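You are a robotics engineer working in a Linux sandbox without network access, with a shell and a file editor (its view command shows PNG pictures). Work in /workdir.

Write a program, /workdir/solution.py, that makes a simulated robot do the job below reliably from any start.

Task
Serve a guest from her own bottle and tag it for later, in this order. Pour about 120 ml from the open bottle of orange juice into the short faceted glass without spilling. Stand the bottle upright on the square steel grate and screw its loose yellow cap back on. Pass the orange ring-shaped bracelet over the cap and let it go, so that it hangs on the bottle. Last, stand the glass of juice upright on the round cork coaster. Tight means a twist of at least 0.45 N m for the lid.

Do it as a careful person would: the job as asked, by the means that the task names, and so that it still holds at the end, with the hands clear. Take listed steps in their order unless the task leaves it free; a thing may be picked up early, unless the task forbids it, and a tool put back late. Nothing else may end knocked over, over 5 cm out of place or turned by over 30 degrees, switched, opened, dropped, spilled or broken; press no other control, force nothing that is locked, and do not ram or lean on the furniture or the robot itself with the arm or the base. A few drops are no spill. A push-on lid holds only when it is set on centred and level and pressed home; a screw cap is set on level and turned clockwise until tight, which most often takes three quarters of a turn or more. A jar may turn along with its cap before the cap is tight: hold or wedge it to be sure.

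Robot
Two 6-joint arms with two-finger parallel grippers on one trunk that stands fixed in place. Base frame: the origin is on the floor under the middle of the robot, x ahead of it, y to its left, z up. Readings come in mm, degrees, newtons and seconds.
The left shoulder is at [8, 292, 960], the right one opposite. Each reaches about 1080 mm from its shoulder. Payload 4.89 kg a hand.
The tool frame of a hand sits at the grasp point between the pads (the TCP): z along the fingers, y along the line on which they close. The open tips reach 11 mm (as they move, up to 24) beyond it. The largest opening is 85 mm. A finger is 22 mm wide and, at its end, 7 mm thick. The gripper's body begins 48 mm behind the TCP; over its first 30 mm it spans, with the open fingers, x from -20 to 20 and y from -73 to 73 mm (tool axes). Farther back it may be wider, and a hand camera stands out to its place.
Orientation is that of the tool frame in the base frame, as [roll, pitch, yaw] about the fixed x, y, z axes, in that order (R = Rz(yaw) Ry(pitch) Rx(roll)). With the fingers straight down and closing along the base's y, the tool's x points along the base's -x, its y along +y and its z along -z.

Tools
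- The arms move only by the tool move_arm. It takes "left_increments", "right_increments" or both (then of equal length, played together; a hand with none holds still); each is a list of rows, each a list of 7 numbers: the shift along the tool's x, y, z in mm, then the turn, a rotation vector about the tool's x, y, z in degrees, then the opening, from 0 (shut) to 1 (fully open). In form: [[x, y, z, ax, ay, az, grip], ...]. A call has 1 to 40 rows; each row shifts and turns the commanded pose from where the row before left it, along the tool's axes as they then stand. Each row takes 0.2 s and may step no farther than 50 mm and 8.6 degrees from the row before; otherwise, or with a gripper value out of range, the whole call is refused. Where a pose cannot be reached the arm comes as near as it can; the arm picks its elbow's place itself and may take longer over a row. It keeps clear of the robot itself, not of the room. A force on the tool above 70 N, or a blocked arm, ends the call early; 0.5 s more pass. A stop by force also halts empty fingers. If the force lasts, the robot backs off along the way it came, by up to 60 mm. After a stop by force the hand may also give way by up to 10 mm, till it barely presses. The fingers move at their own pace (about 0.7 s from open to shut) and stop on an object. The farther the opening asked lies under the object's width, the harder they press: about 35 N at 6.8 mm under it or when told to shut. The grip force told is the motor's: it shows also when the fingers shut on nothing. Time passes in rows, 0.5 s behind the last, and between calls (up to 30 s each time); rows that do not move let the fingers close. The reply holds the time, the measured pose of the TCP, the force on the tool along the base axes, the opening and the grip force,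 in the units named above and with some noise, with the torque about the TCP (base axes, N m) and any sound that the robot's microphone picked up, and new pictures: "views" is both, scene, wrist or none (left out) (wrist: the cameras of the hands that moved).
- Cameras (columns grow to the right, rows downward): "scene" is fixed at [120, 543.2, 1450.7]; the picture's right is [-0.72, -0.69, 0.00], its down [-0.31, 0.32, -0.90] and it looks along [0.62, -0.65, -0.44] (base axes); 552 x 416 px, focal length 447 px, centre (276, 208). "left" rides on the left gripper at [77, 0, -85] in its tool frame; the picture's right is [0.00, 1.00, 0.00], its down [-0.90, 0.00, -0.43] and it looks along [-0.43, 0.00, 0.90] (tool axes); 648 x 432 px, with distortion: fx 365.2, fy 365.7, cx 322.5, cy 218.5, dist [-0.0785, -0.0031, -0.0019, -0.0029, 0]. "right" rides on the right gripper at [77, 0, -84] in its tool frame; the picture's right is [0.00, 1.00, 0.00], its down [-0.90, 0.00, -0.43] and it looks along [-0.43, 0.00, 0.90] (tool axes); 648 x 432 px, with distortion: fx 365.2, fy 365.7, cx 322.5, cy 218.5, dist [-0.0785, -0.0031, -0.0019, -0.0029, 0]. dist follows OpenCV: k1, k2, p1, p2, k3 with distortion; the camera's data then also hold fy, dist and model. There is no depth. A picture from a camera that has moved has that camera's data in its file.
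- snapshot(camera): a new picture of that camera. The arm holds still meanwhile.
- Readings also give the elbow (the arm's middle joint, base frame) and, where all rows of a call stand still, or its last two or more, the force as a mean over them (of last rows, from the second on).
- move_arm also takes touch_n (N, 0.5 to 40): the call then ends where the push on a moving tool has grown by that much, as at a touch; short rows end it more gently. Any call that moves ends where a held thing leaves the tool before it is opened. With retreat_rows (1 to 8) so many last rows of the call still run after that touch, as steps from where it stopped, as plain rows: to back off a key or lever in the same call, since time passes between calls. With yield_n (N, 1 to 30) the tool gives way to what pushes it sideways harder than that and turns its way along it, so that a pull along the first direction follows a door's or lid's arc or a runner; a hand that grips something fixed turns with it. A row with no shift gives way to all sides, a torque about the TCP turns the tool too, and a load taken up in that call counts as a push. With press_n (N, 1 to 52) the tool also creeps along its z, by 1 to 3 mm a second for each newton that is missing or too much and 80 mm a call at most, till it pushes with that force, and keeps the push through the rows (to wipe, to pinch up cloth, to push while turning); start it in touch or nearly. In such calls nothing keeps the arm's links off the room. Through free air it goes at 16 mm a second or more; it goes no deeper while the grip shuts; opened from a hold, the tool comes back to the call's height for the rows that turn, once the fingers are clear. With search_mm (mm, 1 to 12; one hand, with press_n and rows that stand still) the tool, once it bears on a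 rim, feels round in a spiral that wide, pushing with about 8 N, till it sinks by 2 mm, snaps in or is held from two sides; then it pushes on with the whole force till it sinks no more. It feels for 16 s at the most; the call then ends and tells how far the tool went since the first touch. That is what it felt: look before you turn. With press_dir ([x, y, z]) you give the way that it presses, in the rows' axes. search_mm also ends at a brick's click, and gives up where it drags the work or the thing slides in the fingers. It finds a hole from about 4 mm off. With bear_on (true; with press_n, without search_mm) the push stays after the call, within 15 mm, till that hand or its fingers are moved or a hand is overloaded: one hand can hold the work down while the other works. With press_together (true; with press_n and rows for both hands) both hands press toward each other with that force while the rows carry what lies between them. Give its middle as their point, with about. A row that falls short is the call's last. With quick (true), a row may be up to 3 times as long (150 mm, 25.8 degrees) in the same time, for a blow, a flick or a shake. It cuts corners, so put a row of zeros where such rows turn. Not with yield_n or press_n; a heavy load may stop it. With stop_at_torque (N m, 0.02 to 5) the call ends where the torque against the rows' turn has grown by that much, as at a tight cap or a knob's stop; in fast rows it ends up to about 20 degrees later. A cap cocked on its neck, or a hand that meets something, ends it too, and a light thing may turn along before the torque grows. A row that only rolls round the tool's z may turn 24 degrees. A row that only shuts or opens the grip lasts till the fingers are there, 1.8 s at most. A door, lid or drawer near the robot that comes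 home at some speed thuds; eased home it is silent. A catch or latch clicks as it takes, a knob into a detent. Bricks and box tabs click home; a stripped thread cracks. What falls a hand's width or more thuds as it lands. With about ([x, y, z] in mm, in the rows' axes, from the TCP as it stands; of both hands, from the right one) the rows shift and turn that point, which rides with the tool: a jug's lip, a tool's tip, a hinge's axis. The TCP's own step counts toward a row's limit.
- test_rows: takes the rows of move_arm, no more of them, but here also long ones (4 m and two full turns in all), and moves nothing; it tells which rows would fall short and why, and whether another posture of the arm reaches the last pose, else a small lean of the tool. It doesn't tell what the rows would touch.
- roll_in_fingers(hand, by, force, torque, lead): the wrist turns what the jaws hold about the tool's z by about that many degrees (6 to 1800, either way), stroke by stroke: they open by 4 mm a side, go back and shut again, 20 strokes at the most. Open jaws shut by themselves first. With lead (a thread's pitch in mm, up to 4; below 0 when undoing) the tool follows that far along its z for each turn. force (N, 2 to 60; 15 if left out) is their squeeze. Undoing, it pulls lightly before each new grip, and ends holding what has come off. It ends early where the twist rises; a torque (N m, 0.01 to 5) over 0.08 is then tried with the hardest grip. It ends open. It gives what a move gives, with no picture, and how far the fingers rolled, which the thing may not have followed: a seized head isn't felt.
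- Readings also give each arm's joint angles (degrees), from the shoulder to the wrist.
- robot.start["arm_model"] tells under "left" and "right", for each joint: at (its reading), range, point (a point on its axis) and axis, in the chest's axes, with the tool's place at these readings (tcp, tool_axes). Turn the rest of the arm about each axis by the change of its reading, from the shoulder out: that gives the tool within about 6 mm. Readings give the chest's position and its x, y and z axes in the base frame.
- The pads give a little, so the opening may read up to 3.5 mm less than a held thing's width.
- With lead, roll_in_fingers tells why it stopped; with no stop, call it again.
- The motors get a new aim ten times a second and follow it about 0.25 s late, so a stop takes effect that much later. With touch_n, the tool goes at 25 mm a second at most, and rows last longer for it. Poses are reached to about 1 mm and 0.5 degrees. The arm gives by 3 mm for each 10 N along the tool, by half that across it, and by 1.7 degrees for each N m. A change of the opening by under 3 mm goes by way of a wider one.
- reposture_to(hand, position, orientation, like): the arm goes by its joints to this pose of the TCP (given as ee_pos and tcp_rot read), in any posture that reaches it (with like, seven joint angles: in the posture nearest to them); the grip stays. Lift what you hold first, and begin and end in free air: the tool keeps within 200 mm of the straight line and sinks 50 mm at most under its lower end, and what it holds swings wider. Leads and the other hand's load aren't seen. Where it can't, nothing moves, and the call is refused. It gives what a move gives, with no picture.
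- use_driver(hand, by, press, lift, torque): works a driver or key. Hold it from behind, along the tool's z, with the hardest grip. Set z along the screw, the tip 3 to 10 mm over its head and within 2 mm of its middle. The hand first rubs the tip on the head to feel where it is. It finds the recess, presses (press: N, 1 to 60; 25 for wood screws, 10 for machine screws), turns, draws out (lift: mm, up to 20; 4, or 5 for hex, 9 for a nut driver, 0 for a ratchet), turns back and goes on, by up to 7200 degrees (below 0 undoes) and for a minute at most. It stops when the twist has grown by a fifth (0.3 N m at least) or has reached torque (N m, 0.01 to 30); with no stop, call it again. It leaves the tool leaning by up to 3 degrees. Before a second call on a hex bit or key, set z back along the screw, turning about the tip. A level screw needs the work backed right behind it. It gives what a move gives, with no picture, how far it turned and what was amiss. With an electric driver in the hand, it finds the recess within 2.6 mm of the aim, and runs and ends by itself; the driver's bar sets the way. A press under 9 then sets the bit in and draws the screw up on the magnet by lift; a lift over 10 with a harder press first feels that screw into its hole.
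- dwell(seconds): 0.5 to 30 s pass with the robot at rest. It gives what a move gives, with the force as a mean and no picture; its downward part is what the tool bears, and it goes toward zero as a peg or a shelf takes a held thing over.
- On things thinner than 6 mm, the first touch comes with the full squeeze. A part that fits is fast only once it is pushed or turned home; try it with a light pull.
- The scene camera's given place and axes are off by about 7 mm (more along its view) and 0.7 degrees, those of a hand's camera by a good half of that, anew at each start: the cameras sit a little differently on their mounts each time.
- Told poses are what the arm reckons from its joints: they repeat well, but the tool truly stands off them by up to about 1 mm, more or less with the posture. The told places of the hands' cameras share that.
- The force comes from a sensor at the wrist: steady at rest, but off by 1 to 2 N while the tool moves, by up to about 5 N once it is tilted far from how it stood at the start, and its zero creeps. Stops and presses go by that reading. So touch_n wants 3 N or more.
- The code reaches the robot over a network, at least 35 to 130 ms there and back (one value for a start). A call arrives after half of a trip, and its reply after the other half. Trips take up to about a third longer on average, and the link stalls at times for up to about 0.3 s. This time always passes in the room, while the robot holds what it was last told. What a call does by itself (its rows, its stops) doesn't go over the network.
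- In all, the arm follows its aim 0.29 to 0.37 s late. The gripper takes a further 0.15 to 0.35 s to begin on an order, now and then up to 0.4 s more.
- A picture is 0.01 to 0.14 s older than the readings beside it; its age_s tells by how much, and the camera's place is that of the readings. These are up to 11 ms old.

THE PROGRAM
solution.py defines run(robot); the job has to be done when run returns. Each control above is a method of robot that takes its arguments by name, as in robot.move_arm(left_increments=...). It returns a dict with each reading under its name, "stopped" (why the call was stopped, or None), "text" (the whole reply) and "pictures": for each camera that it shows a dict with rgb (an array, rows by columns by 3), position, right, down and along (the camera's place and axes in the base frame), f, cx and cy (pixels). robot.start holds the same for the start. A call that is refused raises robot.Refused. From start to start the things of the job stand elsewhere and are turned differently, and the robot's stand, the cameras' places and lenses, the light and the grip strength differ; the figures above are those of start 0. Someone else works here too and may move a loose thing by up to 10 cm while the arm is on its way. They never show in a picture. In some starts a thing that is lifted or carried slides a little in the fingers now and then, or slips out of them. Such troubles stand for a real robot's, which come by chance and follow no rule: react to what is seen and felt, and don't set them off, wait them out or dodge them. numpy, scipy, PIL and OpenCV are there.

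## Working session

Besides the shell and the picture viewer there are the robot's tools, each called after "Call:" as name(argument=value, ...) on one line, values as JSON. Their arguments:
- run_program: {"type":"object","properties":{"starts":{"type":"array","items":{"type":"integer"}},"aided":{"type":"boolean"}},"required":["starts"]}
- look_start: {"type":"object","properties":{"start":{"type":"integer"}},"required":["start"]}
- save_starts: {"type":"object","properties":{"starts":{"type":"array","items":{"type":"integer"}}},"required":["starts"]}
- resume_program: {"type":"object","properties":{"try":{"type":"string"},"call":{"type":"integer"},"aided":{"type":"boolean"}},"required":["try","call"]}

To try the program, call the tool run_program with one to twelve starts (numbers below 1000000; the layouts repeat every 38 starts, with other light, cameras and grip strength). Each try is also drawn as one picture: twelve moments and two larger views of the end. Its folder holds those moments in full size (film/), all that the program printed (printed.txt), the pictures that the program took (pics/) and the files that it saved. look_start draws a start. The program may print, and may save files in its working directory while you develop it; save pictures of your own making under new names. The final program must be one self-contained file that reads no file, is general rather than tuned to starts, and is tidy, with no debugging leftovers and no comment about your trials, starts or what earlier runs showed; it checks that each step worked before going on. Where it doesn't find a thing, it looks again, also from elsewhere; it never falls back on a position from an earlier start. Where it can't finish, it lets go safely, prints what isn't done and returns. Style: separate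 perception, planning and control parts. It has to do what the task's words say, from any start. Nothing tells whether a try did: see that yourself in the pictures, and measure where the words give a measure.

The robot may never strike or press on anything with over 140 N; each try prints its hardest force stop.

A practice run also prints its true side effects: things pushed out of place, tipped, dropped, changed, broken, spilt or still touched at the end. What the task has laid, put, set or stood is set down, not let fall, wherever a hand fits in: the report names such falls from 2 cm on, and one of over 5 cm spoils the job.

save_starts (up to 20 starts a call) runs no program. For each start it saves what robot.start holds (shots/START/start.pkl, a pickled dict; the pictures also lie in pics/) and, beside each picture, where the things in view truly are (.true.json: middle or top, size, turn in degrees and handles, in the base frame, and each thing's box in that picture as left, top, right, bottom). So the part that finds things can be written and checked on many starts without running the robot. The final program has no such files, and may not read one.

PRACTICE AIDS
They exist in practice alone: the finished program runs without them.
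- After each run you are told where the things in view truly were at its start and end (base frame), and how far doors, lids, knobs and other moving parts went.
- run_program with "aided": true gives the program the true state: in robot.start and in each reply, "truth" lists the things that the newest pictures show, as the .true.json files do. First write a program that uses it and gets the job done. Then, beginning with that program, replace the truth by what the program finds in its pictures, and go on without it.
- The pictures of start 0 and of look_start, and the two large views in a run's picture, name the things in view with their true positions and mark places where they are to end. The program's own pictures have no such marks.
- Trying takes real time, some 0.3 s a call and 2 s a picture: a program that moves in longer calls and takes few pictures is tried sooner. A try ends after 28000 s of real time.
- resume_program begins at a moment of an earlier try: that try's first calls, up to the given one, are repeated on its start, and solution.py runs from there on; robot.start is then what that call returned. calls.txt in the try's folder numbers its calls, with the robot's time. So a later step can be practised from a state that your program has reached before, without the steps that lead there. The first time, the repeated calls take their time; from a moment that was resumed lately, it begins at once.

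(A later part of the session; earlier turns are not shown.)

```bash
cd /workdir; cat src/d_plan_tasks.py
```

```text
# A way to hold a thing: the wrist posture, the tool's pose in the thing's frame, the opening
# before the fingers close, a cost that ranks it, and the sign that the wrist's roll has to keep
# where it is close to its limit and the thing must not be rolled over.
Grip = namedtuple("Grip", "flipped tool opening cost roll", defaults=(0,))
# A grip used by one arm from one heading.
Grasp = namedtuple("Grasp", "cost side grip heading")
Pour = namedtuple("Pour", "cost grasp heading sense watch")
Screw = namedtuple("Screw", "cost side grip first last")
Handover = namedtuple("Handover", "cost give receive")
NO_GRASP = Grasp(np.inf, None, None, None)

HEADINGS = np.arange(-180.0, 180.0, 5.0)
WIDTH = {"bottle": 73.5, "glass": 73.0, "cap": 41.0, "ring": 64.0}
WIDTH_SLACK = 6.0                   # how far from its width the fingers may stop on a thing
CAMERA_IN_TOOL = np.array([77.0, 0.0, -84.0])
LIFT = 30.0                         # how far a thing is raised before it is carried
AWKWARD = 6.0                       # the cost of a step above which things are better moved first
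STEEPEST_TILT = 84.0
CAP_PLAY = 0.9                      # how far off the neck's middle the cap still goes on
OVER_ALL_THINGS = TABLE + 245
WORK_AREA = (380.0, -560.0), (1200.0, 600.0)


def side_grip(dip, height, back, cost, roll=0):
    return Grip(roll == 0, tool_pose(dip, True, -back, height), FULL_OPENING, cost, roll)


def top_grip(name, dip, camera_up, cost):
    """A grip on a flat thing with the lowest corner of the pads just clear of the counter."""
    tip, sin, cos = tip_reach(WIDTH[name]), math.sin(math.radians(dip)), math.cos(math.radians(dip))
    ahead = 11 * sin - tip * cos - 11 * (dip - 45) / 45
    tool = tool_pose(dip, camera_up, ahead, 2 + tip * sin + 11 * cos)
    return Grip(False, tool, min(FULL_OPENING, WIDTH[name] + 24), cost)


LEVEL_GRIPS = [side_grip(0, 95, 0, 0.0), side_grip(0, 95, 6, 1.0)]
GRIPS = {
    "bottle": LEVEL_GRIPS + [side_grip(22, 105, 7, 2.0, roll) for roll in (-1, 1)],
    "glass": [side_grip(16, 41, 5, 0.0), side_grip(12, 44, 5, 0.5), side_grip(8, 47, 6, 1.2),
              side_grip(28, 40, 11, 3.0, -1), side_grip(28, 40, 11, 3.0, 1)],
    "cap": [top_grip("cap", 90, False, 0.0), top_grip("cap", 75, False, 1.0), top_grip("cap", 60, False, 2.0),
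            top_grip("cap", 45, True, 4.0)],
    "ring": [top_grip("ring", 90, False, 0.0), top_grip("ring", 75, False, 0.5), top_grip("ring", 60, False, 1.0),
             top_grip("ring", 48, True, 2.0), top_grip("ring", 38, True, 3.0)],
}


def approach(name, tool):
    """Tool poses in the thing's frame, from where the hand has a good look up to the grip."""
    if HEIGHT[name] < 20:
        steps = [(0, 0, 75), (0, 0, 35), (0, 0, 0)]
    else:
        steps = [(-125, 0, 50 if name == "bottle" else 35), (-75, 0, 0), (-35, 0, 0), (0, 0, 0)]
    return shift(steps) @ tool


def handling_cost(room, side, name, grip, foot, headings):
    """For each heading, the cost of taking the thing from this spot or leaving it there."""
    frames = frame(foot, headings)[:, None]
    under = [n for n in ("grate", "coaster") if n in room.places and foot[2] > TABLE + 3
             and gap(room.places[n].foot, foot) < RADIUS[n]]
    empty = Stance(side, grip.flipped, grip.opening, None)
    loaded = Stance(side, grip.flipped, WIDTH[name], Load(name, grip.tool))
    room = room.without(name)
    cost = grip.cost + room.without(*under).cost(empty, frames @ approach(name, grip.tool))
    if grip.roll:
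        cost[room.models[side].solve(frames[:, 0] @ grip.tool, grip.flipped)[0][:, 5] * grip.roll < 0] = np.inf
    possible = np.isfinite(cost)
    cost[possible] += 0.3 * room.cost(loaded, frames[possible] @ shift(LIFT * UP) @ grip.tool)
    return cost


def plan_grasp(room, side, name, grip, near=None):
    """The best heading, near a given one if any, to take a thing from.

    The bottle is taken by its flats and the bracelet beside its chip.
    """
    place = room.places[name]
    if name == "bottle":
        skew = np.repeat(np.arange(-15.0, 16.0, 5.0), 4)
        headings, extra = wrap(place.yaw + np.tile([0, 90, 180, 270], 7) + skew), (skew / 7) ** 2
    elif name == "ring":
        headings, extra = HEADINGS, np.maximum(0, np.abs(wrap(HEADINGS - place.yaw, 180)) - 40) / 15
    else:
        headings, extra = HEADINGS, 0.0
    if near is not None:
        turn = np.abs(wrap(headings - near))
        extra = extra + np.where(turn < 16, turn / 50, np.inf)
    return cheapest(room, side, grip, place.foot, headings,
                    handling_cost(room, side, name, grip, place.foot, headings) + extra)


def plan_setting_down(room, side, name, grip, foot, extra=0.0):
    return cheapest(room, side, grip, foot, HEADINGS, handling_cost(room, side, name, grip, foot, HEADINGS) + extra)


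def cheapest(room, side, grip, foot, headings, costs):
    """The grasp of least cost; among equals, the one that points most nearly away from the shoulder."""
    costs = costs + np.abs(wrap(headings - bearing(foot - room.models[side].base))) / 300
    best = int(np.argmin(costs))
    return Grasp(costs[best], side, grip, headings[best]) if np.isfinite(costs[best]) else NO_GRASP


def least(plans):
    return min(plans, key=lambda plan: plan.cost, default=NO_GRASP)


def plan_move(room, name, foot, sides=SIDES):
    """The grasp with which one arm takes a thing and also gets it to the foot point."""
    def both_ends(side, grip):
        grasp = plan_grasp(room, side, name, grip)
        if not np.isfinite(grasp.cost):
            return NO_GRASP
        return grasp._replace(cost=grasp.cost + plan_setting_down(room, side, name, grip, foot).cost)

    return least(both_ends(side, grip) for side in sides for grip in GRIPS[name])


def elbow_room(room, name, spots):
    """How far a thing at each of the spots would be from the nearest other one."""
    return np.min([np.linalg.norm(spots[..., :2] - p.foot[:2], axis=-1) - RADIUS[n] - RADIUS[name]
                   for n, p in room.places.items() if n != name], axis=0)


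def free_spots(room, name, count=24):
    """Clear spots among the things, hence on the counter, roomy and central ones first."""
    feet = np.array([p.foot[:2] for p in room.places.values()])
    walls = ConvexHull(feet, qhull_options="QJ").equations
    spots = np.array(list(itertools.product(np.arange(520.0, 1000.0, 30.0), np.arange(-360.0, 361.0, 30.0))))
    spots = spots[(spots @ walls[:, :2].T + walls[:, 2]).max(1) < 40]
    space = elbow_room(room, name, spots)
    rank = np.linalg.norm(spots - (820, 0), axis=1) - 2 * np.minimum(space, 90)
    chosen = []
    for spot in spots[space > 20][np.argsort(rank[space > 20])]:
        if len(chosen) < count and all(gap(spot, c) > 50 for c in chosen):
            chosen.append(np.append(spot, TABLE))
    return chosen


def plan_relay(room, name, judge, good_enough=4.0):
    """A spot to move a thing to so that the next step, which `judge` prices, becomes possible."""
    best_cost, best_spot = np.inf, None
    for tried, spot in enumerate(free_spots(room, name)):
        move = plan_move(room, name, spot)
        if move.cost < best_cost:
            heading = plan_setting_down(room, move.side, name, move.grip, spot).heading
            after = judge(room.having(name, Place(spot, heading)))
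            if move.cost + after < best_cost:
                best_cost, best_spot = move.cost + after, spot
            if after < good_enough / 2:
                break
        if best_spot is not None and tried >= 7:
            break
    return best_cost, best_spot


def pouring_frames(glass, heading, sense, tilts):
    """Poses of the bottle as it tips sideways (sense +1: to the left of the heading) over the glass."""
    tilts = np.asarray(tilts, float)
    rad = np.radians(tilts)
    clear = LIFT + BOTTLE_MOUTH * np.cos(rad) + (37 - MOUTH_RADIUS) * np.sin(rad)
    back = np.interp(tilts, (0, 30, 55, 65), (110, 65, 20, 10))
    lip = np.stack([0 * tilts, -sense * back, np.maximum(clear, HEIGHT["glass"] + 32)], -1)
    tipped = shift(lip) @ spin((1, 0, 0), -sense * tilts) @ shift((0, -sense * MOUTH_RADIUS, -BOTTLE_MOUTH))
    return frame(glass, np.asarray(heading)[..., None]) @ tipped


def plan_tipping(room, side, grip):
    """Heading and sense of the pour for the arm that has the bottle, and the pose of the hand that watches."""
    glass = room.places["glass"].foot
    room = room.without("bottle")
    pourer = Stance(side, grip.flipped, WIDTH["bottle"], Load("bottle", grip.tool))
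    watcher = Stance(other(side), True, FULL_OPENING, None)
    headings = np.arange(-90.0, 91.0, 10.0)
    ways = [(heading, sense) for sense in (1, -1) for heading in headings]
    poses = np.concatenate([pouring_frames(glass, headings, sense, (0, 20, 40, 60, 72, 90)) for sense in (1, -1)])
    poses = poses @ grip.tool
    costs = room.cost(pourer, poses)
    stands = [tool_pose(0, True, -back, 110) for back in (160, 210, 270)]
    posts = np.concatenate([frame(glass, headings) @ stand for stand in stands])
    behind = glass + np.array([90, 130, 170])[:, None, None] * direction(headings)
    clutter = sum((np.linalg.norm((behind - place.foot)[..., :2], axis=-1) < RADIUS[name] + 35).any(0)
                  for name, place in room.places.items() if name in ("cap", "ring", "coaster"))
    best = Pour(np.inf, None, None, None, None)
    for i in np.argsort(costs)[:8]:
        if costs[i] >= best.cost:
            break
        heading, sense = ways[i]
        slant = np.cos(np.radians(headings - heading - 90 * sense))
        watch = room.beside(pourer, poses[i]).cost(watcher, posts[:, None]) / 2
        watch += np.tile(slant ** 2 + clutter, 3) + np.repeat((0.0, 0.6, 1.5), len(headings))
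        if costs[i] + watch.min() < best.cost:
            best = Pour(costs[i] + watch.min(), None, heading, sense, posts[watch.argmin()])
    return best


def pouring_step(history, portion):
    """How much farther to tip, from the (time, tilt, ml) seen so far; None when it is time to stop."""
    times, tilts, amounts = np.array(history[-4:]).T
    flow = max(0.0, np.polyfit(times, amounts, 1)[0]) if len(times) > 1 else 0.0
    missing = portion - amounts[-2:].mean() - 0.9 * flow
    if missing < 2:
        return None
    if amounts[-1] < 3:
        return 3.0 if tilts[-1] < 68 else 1.0
    if missing > 35:
        return 0.5 if flow < 6.0 else 0.0
    return 0.4 if flow < 3.0 and np.ptp(tilts[-3:]) == 0 else 0.0


def top_of(room, name):
    return room.places[name].foot + HEIGHT[name] * UP


def seat_of(room, name):
    return room.places["bottle"].foot + SEAT[name] * UP


def ground_under(room, spot):
    """The point of the counter, grate or coaster below a spot."""
    for name, radius in (("grate", GRATE_SIDE / 2), ("coaster", RADIUS["coaster"] - 5)):
        if name in room.places:
            x, y, _ = transform(np.linalg.inv(frame(*room.places[name])), spot[None])[0]
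            if (max(abs(x), abs(y)) if name == "grate" else math.hypot(x, y)) < radius:
                return np.append(spot[:2], TABLE + HEIGHT[name])
    return np.append(spot[:2], TABLE)


def plan_pour(room):
    """The whole pour with the things where they stand, up to the bottle's place on the grate."""
    def with_grip(side, grip):
        grasp = plan_grasp(room, side, "bottle", grip)
        if not np.isfinite(grasp.cost):
            return NO_GRASP
        pour = plan_tipping(room, side, grip)
        standing = plan_setting_down(room, side, "bottle", grasp.grip, top_of(room, "grate"))
        return pour._replace(cost=pour.cost + grasp.cost + min(standing.cost, 6.0) / 2, grasp=grasp)

    return least(with_grip(side, grip) for side in SIDES for grip in LEVEL_GRIPS)


def plan_strokes(room, side, grip):
    """The widest clockwise sweep of headings in which a hand can turn the cap on a bottle."""
    ways = frame(seat_of(room, "cap"), HEADINGS)[:, None] @ shift([(0, 0, -4), (0, 0, 35)]) @ grip.tool
    free = room.without("bottle").cost(Stance(side, False, grip.opening, None), ways) < 4.5
    roll = room.models[side].solve(ways[:, 0], False)[0][:, 5]
    first, steps = None, 0
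    for i in np.flatnonzero(free):
        n = 0
        while n < 60 and free[i - n - 1] and abs(roll[i - n - 1] - roll[i - n]) < 30:
            n += 1
        if n > steps:
            first, steps = HEADINGS[i], n
    if steps < 7:
        return Screw(np.inf, side, grip, None, None)
    return Screw(grip.cost + 30 / steps, side, grip, first, first - 5.0 * steps)


def plan_holding(room, side):
    return least(plan_grasp(room, side, "bottle", grip) for grip in LEVEL_GRIPS)


def plan_turning(room, side):
    return least(plan_strokes(room, side, grip) for grip in GRIPS["cap"])


def plan_tightening(room):
    """The grasp that holds the bottle, priced with how well the other hand can then turn the cap."""
    def with_holder(side):
        hold = plan_holding(room, side)
        if not np.isfinite(hold.cost):
            return NO_GRASP
        pose = frame(room.places["bottle"].foot, hold.heading) @ hold.grip.tool
        turn = plan_turning(room.beside(Stance(side, True, WIDTH["bottle"], None), pose), other(side))
        return hold._replace(cost=hold.cost / 2 + turn.cost)

    return least(with_holder(side) for side in SIDES)


def tightening_costs(room):
    """For each heading that the bottle may be set on the grate at, how awkward it gets to tighten the cap."""
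    yaws = np.arange(0.0, 90.0, 15.0)
    costs = [min(plan_tightening(room.having("bottle", Place(top_of(room, "grate"), yaw))).cost, 15.0) for yaw in yaws]
    return np.interp(HEADINGS, yaws, costs, period=90.0)


def plan_lowering(room, side, name, grip):
    """The heading at which a hand lowers the cap or the bracelet over the bottle's neck."""
    seat = seat_of(room, name)
    ways = frame(seat, HEADINGS)[:, None] @ shift([(0, 0, 0), (0, 0, 45), (0, 0, 90)]) @ grip.tool
    costs = room.without("bottle", name).cost(Stance(side, False, grip.opening, None), ways)
    return cheapest(room, side, grip, seat, HEADINGS, costs)


def next_peck(misses):
    """Where, from the neck's supposed middle, the cap most likely goes on after it has caught at the misses."""
    spots = grid((0.25, 0.25), 14)
    odds = np.exp(-0.5 * ((spots / (1.3, 0.8)) ** 2).sum(1))
    for miss in misses:
        odds[np.linalg.norm(spots - miss, axis=1) < CAP_PLAY] *= 0.1
    return spots[((cdist(spots, spots) < CAP_PLAY) @ odds).argmax()]


def plan_fetching(room, name):
    """The grasp that picks the cap or the bracelet up, priced with lowering it over the neck."""
    def with_grip(side, grip):
        grasp = plan_grasp(room, side, name, grip)
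        if not np.isfinite(grasp.cost):
            return NO_GRASP
        return grasp._replace(cost=grasp.cost + plan_lowering(room, side, name, grip).cost)

    return least(with_grip(side, grip) for side in SIDES for grip in GRIPS[name])


def plan_handovers(room, side, tool):
    """Ways, best first, for a hand that has the cap upside down to offer its top to the other hand."""
    grip = GRIPS["cap"][0]
    spots = np.array(list(itertools.product((520.0, 620.0, 720.0), (-120.0, 0.0, 120.0), (1080.0, 1200.0))))
    turns = np.array(list(itertools.product(np.arange(-180.0, 180.0, 20.0), (65.0, 90.0, 115.0), range(0, 360, 45))))
    turns = spin(UP, turns[:, 0]) @ spin((0, 1, 0), turns[:, 1]) @ spin(UP, turns[:, 2])
    caps = (shift(spots)[:, None] @ turns).reshape(-1, 4, 4)
    giver = Stance(side, False, WIDTH["cap"], Load("cap", tool))
    receiver = Stance(other(side), False, grip.opening, None)
    over = shift(HEIGHT["cap"] * UP) @ spin((1, 1, 0), 180.0)
    receive = caps[:, None] @ over @ approach("cap", grip.tool)
    costs = room.cost(receiver, receive) + (caps[:, 2, 3] - TABLE) / 200
    possible = np.isfinite(costs)
    costs[possible] += room.cost(giver, caps[possible, None] @ shift([(0, 0, 0), (0, 0, 60)]) @ tool)
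    for i in np.argsort(costs)[:np.isfinite(costs).sum()]:
        if np.isfinite(room.beside(giver, caps[i] @ tool).cost(receiver, receive[i, None, :1])[0]):
            yield Handover(costs[i], caps[i] @ tool, receive[i])


def plan_look(room, stance, now, target, pitch, distance):
    """Tool poses, best first, from which the hand's camera sees a point about as asked."""
    headings, poses, extra = np.arange(-180.0, 180.0, 15.0), [], []
    for steeper, farther in itertools.product((0, -10, 10, -20), (1.0, 1.25, 0.85, 1.55)):
        tool = tool_pose(pitch + steeper + (-21 if stance.flipped else 21), stance.flipped)
        sight = direction(0.0) * math.cos(math.radians(pitch + steeper)) - UP * math.sin(math.radians(pitch + steeper))
        tool[:3, 3] = -distance * farther * sight - tool[:3, :3] @ CAMERA_IN_TOOL
        poses.append(frame(target, headings) @ tool)
        extra += [abs(steeper) / 12 + abs(math.log(farther)) * 5] * len(headings)
    poses = np.concatenate(poses)
    costs = room.cost(stance, poses[:, None]) + extra + np.linalg.norm(poses[:, :3, 3] - now[:3, 3], axis=1) / 600
    costs += np.abs(wrap(np.tile(headings, 16) - bearing(target - room.models[stance.side].base))) / 90
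    order = np.argsort(costs)[:np.isfinite(costs).sum()]
    blocked = obstruction(room, transform(poses[order], CAMERA_IN_TOOL[None])[:, 0], target)
    return poses[order[np.argsort(costs[order] + 6 * blocked)]]


def obstruction(room, cameras, target):
    """For each camera, from 0 to 1, how much the bottle or the other arm is in the way of its view of a target."""
    balls = room.balls
    bottle = room.places.get("bottle")
    if bottle and gap(bottle.foot, target) > 60:
        balls = np.vstack([balls, moved_balls(frame(*bottle), load_balls("bottle"))])
    if not len(balls) or not len(cameras):
        return np.zeros(len(cameras))
    rays = target + np.linspace(0.15, 1, 14)[:, None] * (cameras[:, None] - target)
    clear = (cdist(rays.reshape(-1, 3), balls[:, :3]) - balls[:, 3]).reshape(len(cameras), -1, len(balls))
    return np.clip(1 - clear.min((1, 2)) / 60, 0, 1)


def plan_standing_off(room, stance, now):
    """Poses, best first, that take a held thing out of the way of a look at what is under it."""
    poses = shift(190 * direction(np.arange(0.0, 360.0, 30.0)) + 50 * UP) @ now
    costs = room.cost(stance, poses[:, None])
    return poses[np.argsort(costs)[:np.isfinite(costs).sum()]]


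def survey_stops(side, round_):
    """Postures and poses from which a hand's camera sees its half of the counter; others for each round."""
    y, forward, turn = ((170, 0, 0), (60, -50, 15), (300, 30, -20), (200, -90, -10))[round_]
    sign = 1 if side == "left" else -1
    rows = ((False, 430, 1260, 90), (False, 640, 1230, 90), (False, 790, 1200, 70), (True, 620, 1220, 25))
    return [(flipped, frame((x + forward, sign * y - 30, z), sign * turn) @ tool_pose(dip, flipped))
            for flipped, x, z, dip in rows]


def close_to(a, b):
    return np.linalg.norm(a[:3, 3] - b[:3, 3]) < 3 and np.linalg.norm(turn_between(a, b)) < 2


def raised_pose(side, flipped, x, y, z, heading):
    """A pose of the left hand, or its mirror image for the right one."""
    sign = 1 if side == "left" else -1
    return frame((x, sign * y, z), sign * heading) @ tool_pose(20 if flipped else 90, flipped)


def rest_poses(side, flipped):
    """High and close to the shoulder, clear of all things; the later ones make more room for the other arm."""
    rows = (((560, 420, 1280, 25), (470, 540, 1300, 55), (470, 540, 1480, 55)) if flipped else
            ((360, 320, 1290, 0), (330, 330, 1480, 0)))
    return [raised_pose(side, flipped, *row) for row in rows]


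def flipping_pose(side, flipped):
    """Where the wrist changes its posture: far enough inward for the shoulder to swing out as it does."""
    return raised_pose(side, flipped, *((600, 320, 1290, 10) if flipped else (400, 240, 1290, 0)))
```

```bash
cd /workdir; cat src/f_bench.py
```

```text
ATTEMPTS = 5
WITHIN_A_PUSH = 125.0               # how far from its known place a thing is looked for at first


class Bench:
    """The two arms at the counter and what is known of the things on it: looks, takes and puts."""

    def __init__(self, robot):
        self.arms = Arms(robot)
        self.mounts = {side: told_mount(robot.start["pictures"][side], self.arms.pose(side)) for side in SIDES}
        self.places = {}                # of the things that stand free
        self.lost = set()               # things that fell and have not been seen since
        self.floor = OVER_ALL_THINGS    # the arms stay above it
        self.juice = 0.0                # in the glass
        self.latest = {}                # each hand's last view

    # ---- getting about ----

    def room(self, side=None):
        """The counter as it is known; for one arm, with the other arm where it stands."""
        room = Room(self.arms.models, self.places, self.floor)
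        return room.beside(self.arms.stance(other(side)), self.arms.pose(other(side))) if side else room

    def go_to_any(self, side, goals):
        """Goes round all that is known to the first of the poses that it can get to; tells whether it did."""
        arms = self.arms
        for goal in goals:
            if close_to(arms.pose(side), goal):
                return True
            if (path := self.room(side).route(arms.stance(side), arms.pose(side), goal)) is not None:
                arms.move(side, path, STEADY if arms.load[side] else BRISK)
                return True
        return False

    def travel(self, side, goal):
        """Goes to a pose; if need be, the other hand makes room."""
        if not self.go_to_any(side, [goal]):
            self.park(other(side), clear_of=[goal])
            if not self.go_to_any(side, [goal]):
                raise Trouble(f"the {side} arm has no free way")

    def park(self, side, clear_of=()):
        """Takes a hand, if it is idle, out of the way, also of the poses that the other one is going to."""
        arms, room = self.arms, self.room(side)
        if arms.is_shut(side):
            return
        if len(clear_of):
            room = room.beside(arms.stance(other(side)), np.array(clear_of))
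        poses = np.array(rest_poses(side, arms.stance(side).flipped))
        costs = room.cost(arms.stance(side), poses[:, None]) + 0.3 * np.arange(len(poses))
        self.go_to_any(side, poses[np.argsort(costs)])

    def set_posture(self, side, flipped):
        if self.arms.stance(side).flipped != flipped:
            self.park(other(side))
            self.travel(side, flipping_pose(side, not flipped))
            self.arms.reposture(side, flipping_pose(side, flipped), flipped)

    # ---- looking ----

    def view(self, side):
        arms = self.arms
        view = View(arms.picture(side), arms.pose(side), arms.width(side), self.mounts[side])
        self.latest[side] = view.hide(self.other_arm_solids(side))
        return view

    def other_arm_solids(self, side):
        balls, load = self.room(side).balls, self.arms.load[other(side)]
        corners = unit(grid((1, 1, 1), 1))
        solids = [ball[:3] + ball[3] * corners for ball in balls if ball[3] > 0]
        return solids + ([solid_of(load.name, self.held_pose(other(side)))] if load else [])

    def look_of(self, name):
        return "served glass" if name == "glass" and self.juice > 30 else name

    def overview(self, side, stops):
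        views = []
        for flipped, pose in stops:
            self.set_posture(side, flipped)
            self.travel(side, pose)
            views.append(self.view(side))
        self.park(side)
        return views

    def survey(self):
        """Finds out how the cameras sit, and where all things are."""
        views = []
        self.park(SIDES[1])
        for side in SIDES:
            own = self.overview(side, survey_stops(side, 0))
            self.mounts[side] = mount_from_pads(own, self.mounts[side])
            views += [view.mounted(self.mounts[side]) for view in own]
        for name in ("bottle", "grate", "coaster", "cap", "ring", "glass"):
            self.search_counter(name, views)

    def search_counter(self, name, views):
        """Finds a thing anywhere on the counter, taking more pictures until the views show it."""
        for round_ in range(1, 5):
            clear = [view.without(solid_of(n, frame(*p)) for n, p in self.places.items() if n != name)
                     for view in views]
            place, score = search(self.look_of(name), clear, *WORK_AREA) if clear else (None, 0.0)
            if score >= 0.7 * LOOKS[self.look_of(name)].least:
                self.note_place(name, place, clear)
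                self.floor = TABLE
                return
            self.floor = OVER_ALL_THINGS
            for side in SIDES:
                if round_ < 4 and not self.arms.is_shut(side):
                    views += self.overview(side, survey_stops(side, round_))
        raise Trouble(f"the {name} is nowhere to be seen")

    def note_place(self, name, place, views):
        """Enters where the views show a thing, on whatever lies under it there."""
        foot = ground_under(self.room().without(name), place.foot)
        if foot[2] != place.foot[2]:
            place = refine(self.look_of(name), views, Place(foot, place.yaw))[0]
        self.places[name] = place._replace(yaw=chip_yaw(views, place.foot)) if name == "ring" else place
        self.lost.discard(name)

    def spot(self, side, name, slack=0.0):
        """One look at a thing from where the hand is; tells how far it is from where it was thought to be.

        Within the slack, its known place stands.
        """
        view, known = self.view(side), self.places[name]
        in_front = [solid_of(n, frame(*p)) for n, p in self.places.items()
                    if HEIGHT[n] > max(50, HEIGHT[name]) and (n == "bottle" or self.juice > 30)
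                    and gap(p.foot, view.eye) < gap(known.foot, view.eye) + 20]
        place = locate(self.look_of(name), view.without(in_front), known, WITHIN_A_PUSH)
        if place is None:
            return np.inf
        off = gap(place.foot, known.foot)
        if off >= slack:
            self.note_place(name, place._replace(yaw=known.yaw) if name == "bottle" and off < 12 else place, [view])
        return off

    def go_to_see(self, side, target, pitch, distance, clear_of=()):
        """Brings a hand's camera to where it sees a point well; tells whether it could."""
        arms, room = self.arms, self.room(side)
        if len(clear_of):
            room = room.beside(arms.stance(other(side)), np.array(clear_of))
        return self.go_to_any(side, plan_look(room, arms.stance(side), arms.pose(side), target, pitch, distance)[:6])

    def middle_of(self, name):
        return self.places[name].foot + min(HEIGHT[name] / 2, 60) * UP

    def confirm(self, side, name, pitch, slack=0.0, clear_of=()):
        """Has an idle hand look whether a thing still stands about where it did; if not, finds it."""
        off = np.inf
        if self.go_to_see(side, self.middle_of(name), pitch, 330.0, clear_of):
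            off = self.spot(side, name, slack)
        if not np.isfinite(off):
            self.find(side, name)
        return off < 15

    def find(self, side, name):
        """Looks for a thing that is not where it was thought to be: from above, then all over the counter."""
        views = []
        for hand, pitch, distance in ((side, 60, 430), (other(side), 60, 430), (side, 42, 470)):
            if len(views) < 2 and not self.arms.is_shut(hand):
                if self.go_to_see(hand, self.middle_of(name), pitch, distance):
                    views.append(self.view(hand))
        self.search_counter(name, views)

    # ---- taking ----

    def held_pose(self, side):
        return self.arms.pose(side) @ np.linalg.inv(self.arms.load[side].tool)

    def held_grip(self, side):
        name, tool = self.arms.load[side]
        flipped = self.arms.stance(side).flipped
        roll = np.sign(self.arms.roll(side)) if name in VESSELS and not flipped else 0
        return Grip(flipped, tool, min(FULL_OPENING, WIDTH[name] + 24), 0.0, roll)

    def grips(self, side, name):
        return abs(self.arms.width(side) - WIDTH[name]) < WIDTH_SLACK

    def hand_with(self, name):
        return next((side for side, load in self.arms.load.items() if load and load.name == name), None)

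    def take(self, name, plan):
        """Has a hand lift a thing, unless one holds it already; gives that hand."""
        if not self.hand_with(name):
            side, tool = self.seize(name, plan)
            self.arms.load[side] = Load(name, tool)
            del self.places[name]
            self.arms.move(side, [shift(LIFT * UP) @ self.arms.pose(side)], GENTLE)
            self.check_hold(side)
        return self.hand_with(name)

    def seize(self, name, plan):
        """Closes a hand on a thing in the way that `plan` finds best; gives the hand and its pose on the thing."""
        arms = self.arms
        for _ in range(ATTEMPTS):
            grasp = plan(self.room())
            if not np.isfinite(grasp.cost):
                raise Trouble(f"there is no way to take the {name}")
            side, heading = grasp.side, self.reach(name, grasp)
            if heading is None:
                continue
            tool = np.linalg.inv(frame(self.places[name].foot, heading)) @ arms.pose(side)
            tool[1, 3] = 0.0
            arms.grip(side, 0.0)
            if self.grips(side, name):
                return side, self.true_hold(side, name, tool)
            arms.grip(side, grasp.grip.opening)
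            self.back_off(side, name, tool)
            self.find(side, name)
        raise Trouble(f"the {name} could not be taken")

    def true_hold(self, side, name, tool):
        """The tool's pose on a thing that it has just closed on, with the depth of the grip taken from a look."""
        if name == "glass":
            return tool
        thing = self.arms.pose(side) @ np.linalg.inv(tool)
        ahead, score = offset_in_hand(name, self.view(side), thing, np.eye(3)[0], (-10, 10))
        return shift((-ahead, 0, 0)) @ tool if score > 0.3 else tool

    def reach(self, name, grasp):
        """Brings the open fingers round a thing, looking on the way; gives the heading, or None to plan anew."""
        arms, side, grip, heading = self.arms, grasp.side, grasp.grip, grasp.heading
        far, near, *_, hold = approach(name, grip.tool)

        def pose(step):
            return frame(self.places[name].foot, heading) @ step

        self.set_posture(side, grip.flipped)
        self.park(other(side), clear_of=[pose(far), pose(hold)])
        arms.command[side] = grip.opening
        self.travel(side, pose(far))
        start = arms.pose(side)
        for step, slack in ((near, 20.0), (hold, 10.0)):
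            off = self.spot(side, name)
            heading = plan_grasp(self.room(side), side, name, grip, heading).heading if off <= slack else None
            if heading is None:
                break
            if step is near:
                arms.move(side, [pose(near)], GENTLE, 1.0)
            elif not arms.feel(side, pose(hold), 8.0, PROBE):
                return heading
        arms.move(side, [start], GENTLE)
        if not np.isfinite(off) or off > 20 and name == "bottle":
            self.find(side, name)
        return None

    def check_hold(self, side):
        """Makes sure that the hand still holds its thing, and sees how far down it has slid; gives the view."""
        name, tool = self.arms.load[side]
        if not self.grips(side, name):
            raise Trouble(f"the {name} slipped out")
        view = self.view(side)
        if name != "glass":
            slide, score = offset_in_hand(name, view, self.held_pose(side), UP, (-20, 4))
            if score > 0.3 and abs(slide) > 2.5:
                self.arms.load[side] = Load(name, shift(-slide * UP) @ tool)
            elif score <= 0.3 and name == "cap":
                raise Trouble("the cap sits askew in the fingers")
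        return view

    # ---- putting ----

    def back_off(self, side, name, tool):
        """Draws the open fingers away from a thing, the way they came."""
        thing = self.arms.pose(side) @ np.linalg.inv(tool)
        self.arms.move(side, thing @ approach(name, tool)[-2::-1], GENTLE)

    def release(self, side):
        """Opens the hand, leaving its thing where it is, and backs off."""
        arms, (name, tool) = self.arms, self.arms.load[side]
        arms.grip(side, self.held_grip(side).opening)
        arms.load[side] = None
        self.back_off(side, name, tool)

    def landing(self, side, foot, extra=0.0):
        """Poses of the hand for setting its thing down: over the foot point, then on its way out."""
        name, grip = self.arms.load[side].name, self.held_grip(side)
        placing = plan_setting_down(self.room(), side, name, grip, foot, extra)
        if not np.isfinite(placing.cost):
            raise Trouble(f"there is no way to set the {name} down")
        return frame(foot, placing.heading) @ np.array([shift(LIFT * UP) @ grip.tool, *approach(name, grip.tool)])

    def set_down(self, side):
        """Lowers the held thing until it stands, lets go and looks whether it stayed."""
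        arms, name = self.arms, self.arms.load[side].name
        thing = self.held_pose(side)
        foot = ground_under(self.room(), thing[:3, 3])
        if not arms.feel(side, shift((foot[2] - thing[2, 3] - 10) * UP) @ arms.pose(side), 4.0):
            raise Trouble(f"the {name} met nothing to stand on")
        self.places[name] = Place(foot, bearing(thing[:3, 0]))
        self.release(side)
        if not np.isfinite(self.spot(side, name, slack=6.0)):
            self.find(side, name)

    def put_at(self, side, foot):
        self.travel(side, self.landing(side, foot)[0])
        self.check_hold(side)
        self.set_down(side)

    def put_on(self, side, base, extra=0.0):
        """Sets the held thing on the grate or coaster, which the other hand keeps an eye on."""
        watcher, doubted = other(side), False
        for _ in range(ATTEMPTS):
            if gap(self.held_pose(side)[:3, 3], self.places[base].foot) < RADIUS[base] + 20:
                self.go_to_any(side, plan_standing_off(self.room(side), self.arms.stance(side), self.arms.pose(side)))
            ways = self.landing(side, top_of(self.room(), base), extra)
            if not self.confirm(watcher, base, 55.0, 15.0, ways):
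                doubted = False
                continue
            before = self.latest[watcher]
            self.travel(side, ways[0])
            self.check_hold(side)
            if doubted or looks_the_same(before, self.view(watcher), base, self.places[base].foot):
                return self.set_down(side)
            doubted = True
        raise Trouble(f"the {base} does not stay in one place")

    def put_aside(self, side):
        """Sets the held thing down on the nearest clear spot that the hand gets to."""
        name, room = self.arms.load[side].name, self.room()
        below = np.append(self.held_pose(side)[:2, 3], TABLE)
        spots = sorted(free_spots(room, name), key=lambda spot: gap(spot, below))
        if spots and gap(spots[0], below) < 90 and elbow_room(room, name, below) > 20:
            spots.insert(0, below)
        for spot in spots:
            if plan_setting_down(room, side, name, self.held_grip(side), spot).cost < AWKWARD / 2:
                return self.put_at(side, spot)
        raise Trouble(f"there is no room to set the {name} down")

    def make_way(self, judge, names):
        """Moves one of the things to a better spot if the step that `judge` prices is too awkward as they stand."""
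        if (cost := judge(self.room())) > AWKWARD:
            for name in names:
                relayed, spot = plan_relay(self.room(), name, judge)
                if relayed + 2 < cost:
                    return self.put_at(self.take(name, lambda room: plan_move(room, name, spot)), spot)

    # ---- after a setback ----

    def free_hands(self):
        """Opens the hands that carry nothing and draws them out of whatever they are close to."""
        arms = self.arms
        for side in SIDES:
            load = arms.load[side]
            if load and self.grips(side, load.name):
                continue
            if load:
                thing = self.held_pose(side)
                self.places[load.name] = Place(ground_under(self.room(), thing[:3, 3]), bearing(thing[:3, 0]))
                self.lost.add(load.name)
                arms.load[side] = None
            arms.grip(side, FULL_OPENING)
            here, room = arms.pose(side), self.room(side)
            if not np.isfinite(room.cost(arms.stance(side), here[None, None])[0]):
                ways = np.array([here @ shift((0, 0, -back)) for back in (60, 100)] + [shift(70 * UP) @ here])
                arms.move(side, [ways[room.cost(arms.stance(side), ways[:, None]).argmin()]], GENTLE)

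    def recover(self):
        """Gets the hands clear, finds what has gone astray, and sets down what is still held."""
        self.arms.wait(2.0)
        self.free_hands()
        for name in sorted(self.lost):
            self.find(min(SIDES, key=lambda side: gap(self.arms.pose(side)[:3, 3], self.places[name].foot)), name)
        for side in SIDES:
            if self.arms.load[side]:
                self.put_aside(side)
```

```bash
cd /workdir; cat src/g_job.py; cat dev/fake.py dev/fake_extra.py
```

```text
# ======================================================================================
# The job
# ======================================================================================

PORTION = 120.0
TIGHT = 0.62                        # the twist that the cap is turned to, in N m
JUST_TIGHT = 0.5                    # enough if the fingers slip on the cap before that
THREAD_DEPTH = 2.8                  # how far the cap sinks as it is screwed on
PECKS = 9
SETBACKS = 10


class Job:
    """The steps of the job, in their order, and what has been achieved."""

    def __init__(self, robot):
        self.bench = Bench(robot)
        self.arms = self.bench.arms
        self.achieved = set()

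    def open_steps(self):
        steps = (("find the things", self.survey, "surveyed" in self.achieved),
                 ("pour the juice", self.pour, "poured" in self.achieved),
                 ("stand the bottle on the grate", self.stand_bottle, self.stands_on("bottle", "grate")),
                 ("set the cap on", self.set_cap_on, "cap" in self.achieved),
                 ("screw the cap tight", self.tighten_cap, "tight" in self.achieved),
                 ("hang the bracelet on the bottle", self.hang_bracelet, "ring" in self.achieved),
                 ("stand the glass on the coaster", self.serve_glass, self.stands_on("glass", "coaster")))
        return [(words, step) for words, step, done in steps if not done]

    def stands_on(self, name, base):
        places = self.bench.places
        return (name in places and base in places and name not in self.bench.lost
                and gap(places[name].foot, places[base].foot) < 20)

    def survey(self):
        self.bench.survey()
        self.achieved.add("surveyed")

    # ---- pouring ----

    def pour(self):
        """Takes the bottle and pours the portion while the other hand watches the glass."""
        bench, arms = self.bench, self.arms
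        bench.make_way(lambda room: plan_pour(room).cost, ("glass", "bottle"))
        side = bench.take("bottle", lambda room: plan_pour(room).grasp)
        watcher = other(side)
        bench.set_posture(watcher, True)
        for _ in range(ATTEMPTS):
            plan = plan_tipping(bench.room(), side, bench.held_grip(side))
            if not np.isfinite(plan.cost):
                raise Trouble("the bottle cannot be tipped over the glass")
            upright = pouring_frames(bench.places["glass"].foot, plan.heading, plan.sense, [0]) @ arms.load[side].tool
            if bench.confirm(watcher, "glass", 40.0, clear_of=upright):
                bench.travel(side, upright[0])
                bench.check_hold(side)
                bench.travel(watcher, plan.watch)
                if bench.spot(watcher, "glass") < 15:
                    return self.tip(side, plan)
        raise Trouble("the glass does not stay in one place")

    def tip(self, side, plan):
        """Tips the bottle by what the other hand's camera sees in the glass, and rights it again."""
        bench, arms = self.bench, self.arms
        glass, tilt = bench.places["glass"].foot, 0.0

        def tip_to(goal, pace):
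            nonlocal tilt
            tilts = np.linspace(tilt, goal, 2 + int(abs(goal - tilt) / 4))[1:]
            arms.move(side, pouring_frames(glass, plan.heading, plan.sense, tilts) @ arms.load[side].tool, pace)
            tilt = goal

        def measure():
            bench.juice = juice_in_glass(bench.view(other(side)), glass)
            return arms.readings["time"], tilt, bench.juice

        def fill():
            history = [measure()]
            while (step := pouring_step(history, PORTION)) is not None:
                if tilt + step > STEEPEST_TILT or len(history) > 80:
                    raise Trouble("the juice does not arrive in the glass")
                if len(history) % 4 == 1:
                    bench.check_hold(side)
                tip_to(tilt + step, BRISK)
                history.append(measure())

        try:
            tip_to(60.0, STEADY)
            for round_ in range(ATTEMPTS):
                fill()
                last = tilt
                tip_to(last - 12, BRISK)
                arms.wait(3.0)
                if measure()[2] > PORTION - 10 - 2 * round_:
                    self.achieved.add("poured")
                    return
                tip_to(last - 0.5, STEADY)
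            raise Trouble("the glass does not fill")
        finally:
            tip_to(0.0, STEADY)

    def stand_bottle(self):
        """Sets the bottle on the grate, turned so that a hand can hold it while the cap is tightened."""
        bench = self.bench
        side = bench.take("bottle", lambda room: plan_move(room, "bottle", top_of(room, "grate")))
        bench.put_on(side, "grate", tightening_costs(bench.room()))

    # ---- capping and tagging ----

    def fetch(self, name):
        """Brings the cap or the bracelet over the bottle's neck; gives the hand and its heading."""
        bench = self.bench
        bench.make_way(lambda room: plan_fetching(room, name).cost, (name,))
        side = bench.take(name, lambda room: plan_fetching(room, name))
        lowering = plan_lowering(bench.room(), side, name, bench.held_grip(side))
        if not np.isfinite(lowering.cost):
            raise Trouble(f"the {name} cannot be brought over the bottle")
        over = bench.places["bottle"].foot + (HEIGHT["bottle"] + 30) * UP
        bench.travel(side, frame(over, lowering.heading) @ self.arms.load[side].tool)
        return side, lowering.heading

    def centre_on_neck(self, view):
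        """Takes the open bottle's place from its collar in a view from above."""
        bottle = self.bench.places["bottle"]
        foot = find_collar(view, bottle.foot)
        if foot is None:
            self.bench.lost.add("bottle")
            raise Trouble("the neck is not where it was")
        self.bench.places["bottle"] = bottle._replace(foot=foot)

    def centre_on_cap(self, view, height):
        """Takes the capped bottle's place from its cap, at that height over the seat; tells how far off it was."""
        bottle = self.bench.places["bottle"]
        cap = locate("cap", view, Place(seat_of(self.bench.room(), "cap") + height * UP, 0.0), 15.0)
        if cap is None:
            self.bench.lost.add("bottle")
            raise Trouble("the cap is not to be seen on the bottle")
        self.bench.places["bottle"] = bottle._replace(foot=np.append(cap.foot[:2], bottle.foot[2]))
        return gap(cap.foot, bottle.foot)

    def set_cap_on(self):
        """Lowers the cap over the neck, trying a little to one side whenever it catches on the rim."""
        bench, arms = self.bench, self.arms
        side, heading = self.fetch("cap")

        def seat():
            return frame(seat_of(bench.room(), "cap"), heading)

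        def over_seat(spot, height):
            return seat() @ shift((*spot, height)) @ arms.load[side].tool

        self.centre_on_neck(bench.check_hold(side))
        arms.move(side, [over_seat((0, 0), 15.0)], GENTLE)
        self.centre_on_neck(bench.check_hold(side))
        misses = []
        while len(misses) < PECKS:
            spot = next_peck(misses)
            arms.move(side, [over_seat(spot, 13.0)], PROBE)
            if not arms.feel(side, over_seat(spot, -7.0), 3.0):
                raise Trouble("the cap did not meet the neck")
            *spot, height = (np.linalg.inv(seat()) @ bench.held_pose(side))[:3, 3]
            if height < 3.5:
                bench.release(side)
                self.achieved.add("cap")
                self.centre_on_cap(bench.view(side), 0.0)
                return
            misses.append(spot)
        arms.move(side, [over_seat((0, 0), 40.0)], GENTLE)
        raise Trouble("the cap does not go on")

    def tighten_cap(self):
        """One hand holds the bottle while the other turns the cap."""
        bench, arms = self.bench, self.arms
        bench.make_way(lambda room: plan_tightening(room).cost, ("glass", "ring"))
        holder = plan_tightening(bench.room()).side
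        if holder is None:
            raise Trouble("there is no room to hold the bottle and turn its cap")
        side = other(holder)
        bench.set_posture(side, False)
        _, hold = bench.seize("bottle", lambda room: plan_holding(room, holder)
                              if self.stands_on("bottle", "grate") else NO_GRASP)
        bottle = arms.pose(holder) @ np.linalg.inv(hold)
        bench.places["bottle"] = Place(ground_under(bench.room(), bottle[:3, 3]), bearing(bottle[:3, 0]))
        screw = plan_turning(bench.room(side), side)
        if not np.isfinite(screw.cost):
            raise Trouble("there is no room to turn the cap")

        def over_seat(height):
            return frame(seat_of(bench.room(), "cap") + height * UP, screw.first) @ screw.grip.tool

        arms.command[side] = screw.grip.opening
        bench.travel(side, over_seat(35.0))
        self.centre_on_cap(bench.view(side), 0.0)
        if arms.feel(side, over_seat(0.0), 8.0, PROBE):
            raise Trouble("the fingers met the cap")
        self.turn_cap(screw)
        self.achieved.add("tight")
        arms.grip(side, screw.grip.opening)
        bench.back_off(side, "cap", screw.grip.tool)
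        arms.grip(holder, FULL_OPENING)
        bench.back_off(holder, "bottle", hold)
        self.centre_on_cap(bench.view(side), -THREAD_DEPTH)

    def turn_cap(self, screw):
        """Turns the cap clockwise, stroke by stroke: briskly while it runs free, then in small steps until tight."""
        arms, side, tool = self.arms, screw.side, screw.grip.tool
        seat, twists = seat_of(self.bench.room(), "cap"), []

        def cap():
            return arms.pose(side) @ np.linalg.inv(tool)

        for _ in range(math.ceil(800 / (screw.first - screw.last))):
            idle = arms.twist(side, seat)
            arms.grip(side, 0.0)
            for _ in range(60):
                if not self.bench.grips(side, "cap") or cap()[2, 3] < seat[2] - THREAD_DEPTH - 5:
                    raise Trouble("the cap is not between the fingers")
                if not 5 < (left := (bearing(cap()[:3, 0]) - screw.last) % 360) < 340:
                    break
                if not twists or len(twists) > 4 and max(twists[-3:]) < 0.12:
                    twists = [0.0] if arms.screw(side, cap()[:3, 3], min(left, 190.0), until=0.2) else []
                    continue
                arms.screw(side, cap()[:3, 3], 4.0)
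                twists.append(arms.twist(side, seat) - idle)
                if twists[-1] > TIGHT or len(twists) > 5 and min(twists[-5:]) > JUST_TIGHT:
                    return
            arms.grip(side, WIDTH["cap"] + 12)
            foot = np.append(seat[:2], cap()[2, 3])
            arms.move(side, frame(foot, np.linspace(screw.last, screw.first, 12)) @ tool, BRISK, 1.0)
        raise Trouble("the cap does not get tight")

    def hang_bracelet(self):
        """Lowers the bracelet over the cap until it meets the bottle's shoulder, and lets it go."""
        bench, arms = self.bench, self.arms
        side, heading = self.fetch("ring")

        def over_seat(height):
            return frame(seat_of(bench.room(), "ring") + height * UP, heading) @ arms.load[side].tool

        self.centre_on_cap(bench.check_hold(side), -THREAD_DEPTH)
        arms.move(side, [over_seat(HEIGHT["bottle"] - SEAT["ring"] + 10)], GENTLE, 1.0)
        if not arms.feel(side, over_seat(15.0), 4.0, PROBE):
            arms.feel(side, over_seat(0.0), 3.0)
        if bench.held_pose(side)[2, 3] > seat_of(bench.room(), "ring")[2] + 30:
            arms.move(side, [over_seat(90.0)], GENTLE)
            raise Trouble("the bracelet caught on the cap")
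        bench.release(side)
        self.achieved.add("ring")
        bench.view(side)

    def serve_glass(self):
        def plan(room):
            return plan_move(room, "glass", top_of(room, "coaster"))

        self.bench.make_way(lambda room: plan(room).cost, ("glass",))
        self.bench.put_on(self.bench.take("glass", plan), "coaster")

    # ---- all in all ----

    def work(self):
        """Takes the first open step again and again, recovering from setbacks."""
        setbacks, shaken = 0, False
        for _ in range(40):
            if not self.open_steps() or setbacks > SETBACKS:
                return
            try:
                if shaken:
                    self.bench.recover()
                shaken = False
                self.open_steps()[0][1]()
            except Trouble as trouble:
                print(f"Setback: {trouble}.")
                setbacks, shaken = setbacks + 1, True

    def leave(self):
        """Sets down what is still held and takes the hands away."""
        for side in SIDES:
            for action in (self.bench.free_hands, lambda: self.arms.load[side] and self.bench.put_aside(side),
                           lambda: self.bench.park(side)):
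                try:
                    action()
                except Trouble as trouble:
                    print(f"While letting go: {trouble}.")


def run(robot):
    job = Job(robot)
    job.work()
    job.leave()
    for words, _ in job.open_steps():
        print(f"Not done: {words}.")
"""Kinematic stand-in for the robot, with perception replaced by the truth: checks planning and the job's logic."""
import sys,glob,pickle,json,time,traceback
for f in sorted(glob.glob('/workdir/src/*.py')): exec(compile(open(f).read(),f,'exec'))
np.set_printoptions(precision=1,suppress=True,linewidth=200)
import warnings; warnings.simplefilter('ignore')
LAY=pickle.load(open('/workdir/dev/layouts.pkl','rb'))
class Refused(Exception): pass
class Fake:
    Refused=Refused
    def __init__(s,k,seed=0,push=0,drop=0):
        s.start=pickle.load(open(f'/workdir/shots/{k}/start.pkl','rb')); s.r={a:b for a,b in s.start.items() if a!='pictures'}
        s.M={a:ArmModel(s.start,a) for a in SIDES}; s.rng=np.random.default_rng(seed*100+k)
        s.T={n:frame(np.array(p[0]),p[1]) for n,p in LAY[k].items()}; s.pose={}; s.flip={a:False for a in SIDES}; s.w={a:85. for a in SIDES}
        for a in SIDES:
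            P=shift(s.r[a+'_ee_pos']); P[:3,:3]=Rotation.from_euler('xyz',s.r[a+'_tcp_rot'],degrees=True).as_matrix(); s.pose[a]=P
        s.held={a:None for a in SIDES}; s.t=0; s.on=set(); s.angle=0; s.ml=0; s.push=push; s.drop=drop; s.events=[]; s.calls=0; s.upside=False
    def places(s): return {n:Place(T[:3,3].copy(),bearing(T[:3,0])) for n,T in s.T.items() if n not in s.on and all(not h or h[0]!=n for h in s.held.values())}
    def reply(s,stopped=None):
        s.calls+=1
        for a in SIDES:
            P=s.pose[a]; j=s.M[a].solve(P[None],s.flip[a])[0][0]
            s.r.update({a+'_ee_pos':P[:3,3].tolist(),a+'_tcp_rot':Rotation.from_matrix(P[:3,:3]).as_euler('xyz',degrees=True).tolist(),a+'_grip_width':s.w[a],a+'_joint angles':[*j[:2],0,*j[2:]],
              a+'_torque':[0,0,min(.7,max(0,s.angle-265)*.03) if s.held[a] and s.held[a][0]=='cap' else 0]})
        return {**s.r,'time':s.t,'stopped':stopped}
    def ground(s,n,T):
        if n in SEAT and 'bottle' in s.places() and gap(T[:3,3],s.T['bottle'][:3,3])<12: return s.T['bottle'][2,3]+SEAT[n]+(4 if n=='ring' else 0)
        return ground_under(Room(s.M,{k:v for k,v in s.places().items() if k!=n}),T[:3,3])[2]
    def move_arm(s,about=None,touch_n=None,stop_at_torque=None,press_n=None,press_dir=None,**kw):
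        (key,rows),=kw.items(); a=key.split('_')[0]; assert 1<=len(rows)<=40,len(rows); s.t+=0.8
        for row in rows:
            if np.linalg.norm(row[:3])>50 or np.linalg.norm(row[3:6])>8.6 or not 0<=row[6]<=1: raise Refused(str(row))
            D=shift(row[:3]); D[:3,:3]=Rotation.from_rotvec(row[3:6],degrees=True).as_matrix()
            if about is not None: D=shift(about)@D@shift(-np.array(about))
            P=s.pose[a]@D; j=s.M[a].solve(P[None],s.flip[a])[0][0]; s.t+=0.2
            if not np.isfinite(j).all() or abs(j[5])>175: s.events.append('unreachable %s %s %s'%(a,j,[f.name for f in traceback.extract_stack()[-9:-4]])); return s.reply()
            h=s.held[a]; s.pose[a]=P
            if h and h[0]=='cap' and about is not None:
                s.angle+=np.linalg.norm(row[3:6])
                if stop_at_torque and s.angle>272: return s.reply('torque')
            elif h:
                s.T[h[0]]=T=P@h[1]
                if h[0]=='bottle':
                    for n in s.on: s.T[n]=T@shift(SEAT[n]*UP)
                    s.ml=max(s.ml,s.ml+0.3*(23*(math.degrees(math.acos(min(1,T[2,2])))-73)-s.ml))
                if touch_n and T[2,3]-(HEIGHT[h[0]] if T[2,2]<0 else 0)<s.ground(h[0],T): return s.reply('as much as was asked')
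                if s.drop and h[0] in SEAT and T[2,3]>980 and s.rng.random()<0.03:
                    p=T[:3,3]+s.rng.normal(0,50,3); p[2]=900
                    if elbow_room(Room(s.M,s.places()),h[0],p)>5:
                        s.drop-=1; s.T[h[0]]=frame(p,0.); s.held[a]=None; s.w[a]=0; s.events.append('drop '+h[0])
                        if h[0]=='cap' and s.rng.random()<0.6: s.T['cap']=s.T['cap']@shift(15*UP)@spin((1,0,0),180.); s.events.append('upside')
                        return s.reply('the held thing left the tool')
            near={n:p for n,p in s.places().items() if np.linalg.norm(P[:3,3]-p.foot)<260 and n!='grate'}
            if s.push and near and s.rng.random()<0.02:
                n=min(near,key=lambda n:gap(near[n].foot,P[:3,3])); p=near[n].foot+s.rng.uniform(40,100)*direction(s.rng.uniform(0,360))
                if np.linalg.norm(P[:3,3]-near[n].foot)>170 and near[n].foot[2]<901 and p[0]<1080 and elbow_room(Room(s.M,s.places()),n,p)>25 and not (n=='glass' and s.ml):
                    s.push-=1; s.T[n][:3,3]=p; s.events.append('push '+n)
            c=row[6]*85
            if h and c>s.w[a]:
                s.held[a]=None; n=h[0]
                if not any(s.held[b] and s.held[b][0]==n for b in SIDES) and n not in s.on:
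                    T=s.T[n]; g=s.ground(n,T); up=HEIGHT[n]*(T[2,2]<0)
                    if T[2,3]-up-g>8: s.events.append('FALL %s %.0f'%(n,T[2,3]-g))
                    T[2,3]=g+up
                    if g>1000: s.on.add(n)
            if not s.held[a]:
                s.w[a]=c
                for n in WIDTH:
                    q=(np.linalg.inv(s.T[n])@P)[:3,3]
                    if c<WIDTH[n] and np.hypot(*q[:2])<22 and 0<q[2]+(20 if HEIGHT[n]<20 else 0)<HEIGHT[n]+(55 if HEIGHT[n]<20 else -30) and not (n=='ring' and n in s.on):
                        s.held[a]=(n,np.linalg.inv(P)@s.T[n]); s.w[a]=WIDTH[n]
        return s.reply()
    def dwell(s,seconds): s.t+=seconds; return s.reply()
    def snapshot(s,camera): s.t+=0.3; return {'pictures':{camera:s.start['pictures'][camera]}}
    def reposture_to(s,hand,position,orientation,like):
        P=shift(position); P[:3,:3]=Rotation.from_euler('xyz',orientation,degrees=True).as_matrix(); s.pose[hand]=P; s.flip[hand]=like[5]<0; s.t+=4; return s.reply()
def true(name,z=None):
    name=name.split()[-1]; T=F.T[name]; f=T[:3,3]+F.rng.normal(0,0.4,3)*[1,1,0]
    if z is not None: f[2]=z
    return Place(f,bearing(T[:3,0]))
def locate(name,view,known,reach):
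    p=true(name,known.foot[2]); return p if gap(p.foot,known.foot)<reach*1.2 and view.shows(true(name).foot+10*UP) else None
def search(name,views,low,high,height=TABLE): return true(name,height),float(any(v.shows(true(name).foot) for v in views))
def refine(name,views,place): return true(name,place.foot[2]),0.6
def find_collar(view,foot): p=true('bottle').foot; return p if gap(p,foot)<12 else None
def juice_in_glass(view,foot): return F.ml
def looks_the_same(a,b,name,foot): return gap(true(name).foot,foot)<16
def mount_from_pads(views,told): return told
def chip_yaw(views,foot): return true('ring').yaw
exec(open('/workdir/dev/fake_extra.py').read())
if __name__=='__main__':
    seed,push,drop=map(int,sys.argv[1:4]); ks=[int(a) for a in sys.argv[4:]] or range(38); P0=print
    for k in ks:
        F=Fake(k,seed,push,drop); out=[]; print=lambda *a:out.append(' '.join(map(str,a))); t=time.time()
        try: run(F)
        except Exception: out.append(traceback.format_exc()[-700:])
        ok=gap(F.T['bottle'][:3,3],F.T['grate'][:3,3])<10 and gap(F.T['glass'][:3,3],F.T['coaster'][:3,3])<10 and F.on=={'cap','ring'} and F.angle>280
        P0(k,'ok' if ok else 'FAILED','ml %.0f t %.0f calls %d cpu %.0f'%(F.ml,F.t,F.calls,time.time()-t),F.events[:6] or '',out[:5] or '',flush=True)
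def offset_in_hand(*a): return 0.0,0.6
```

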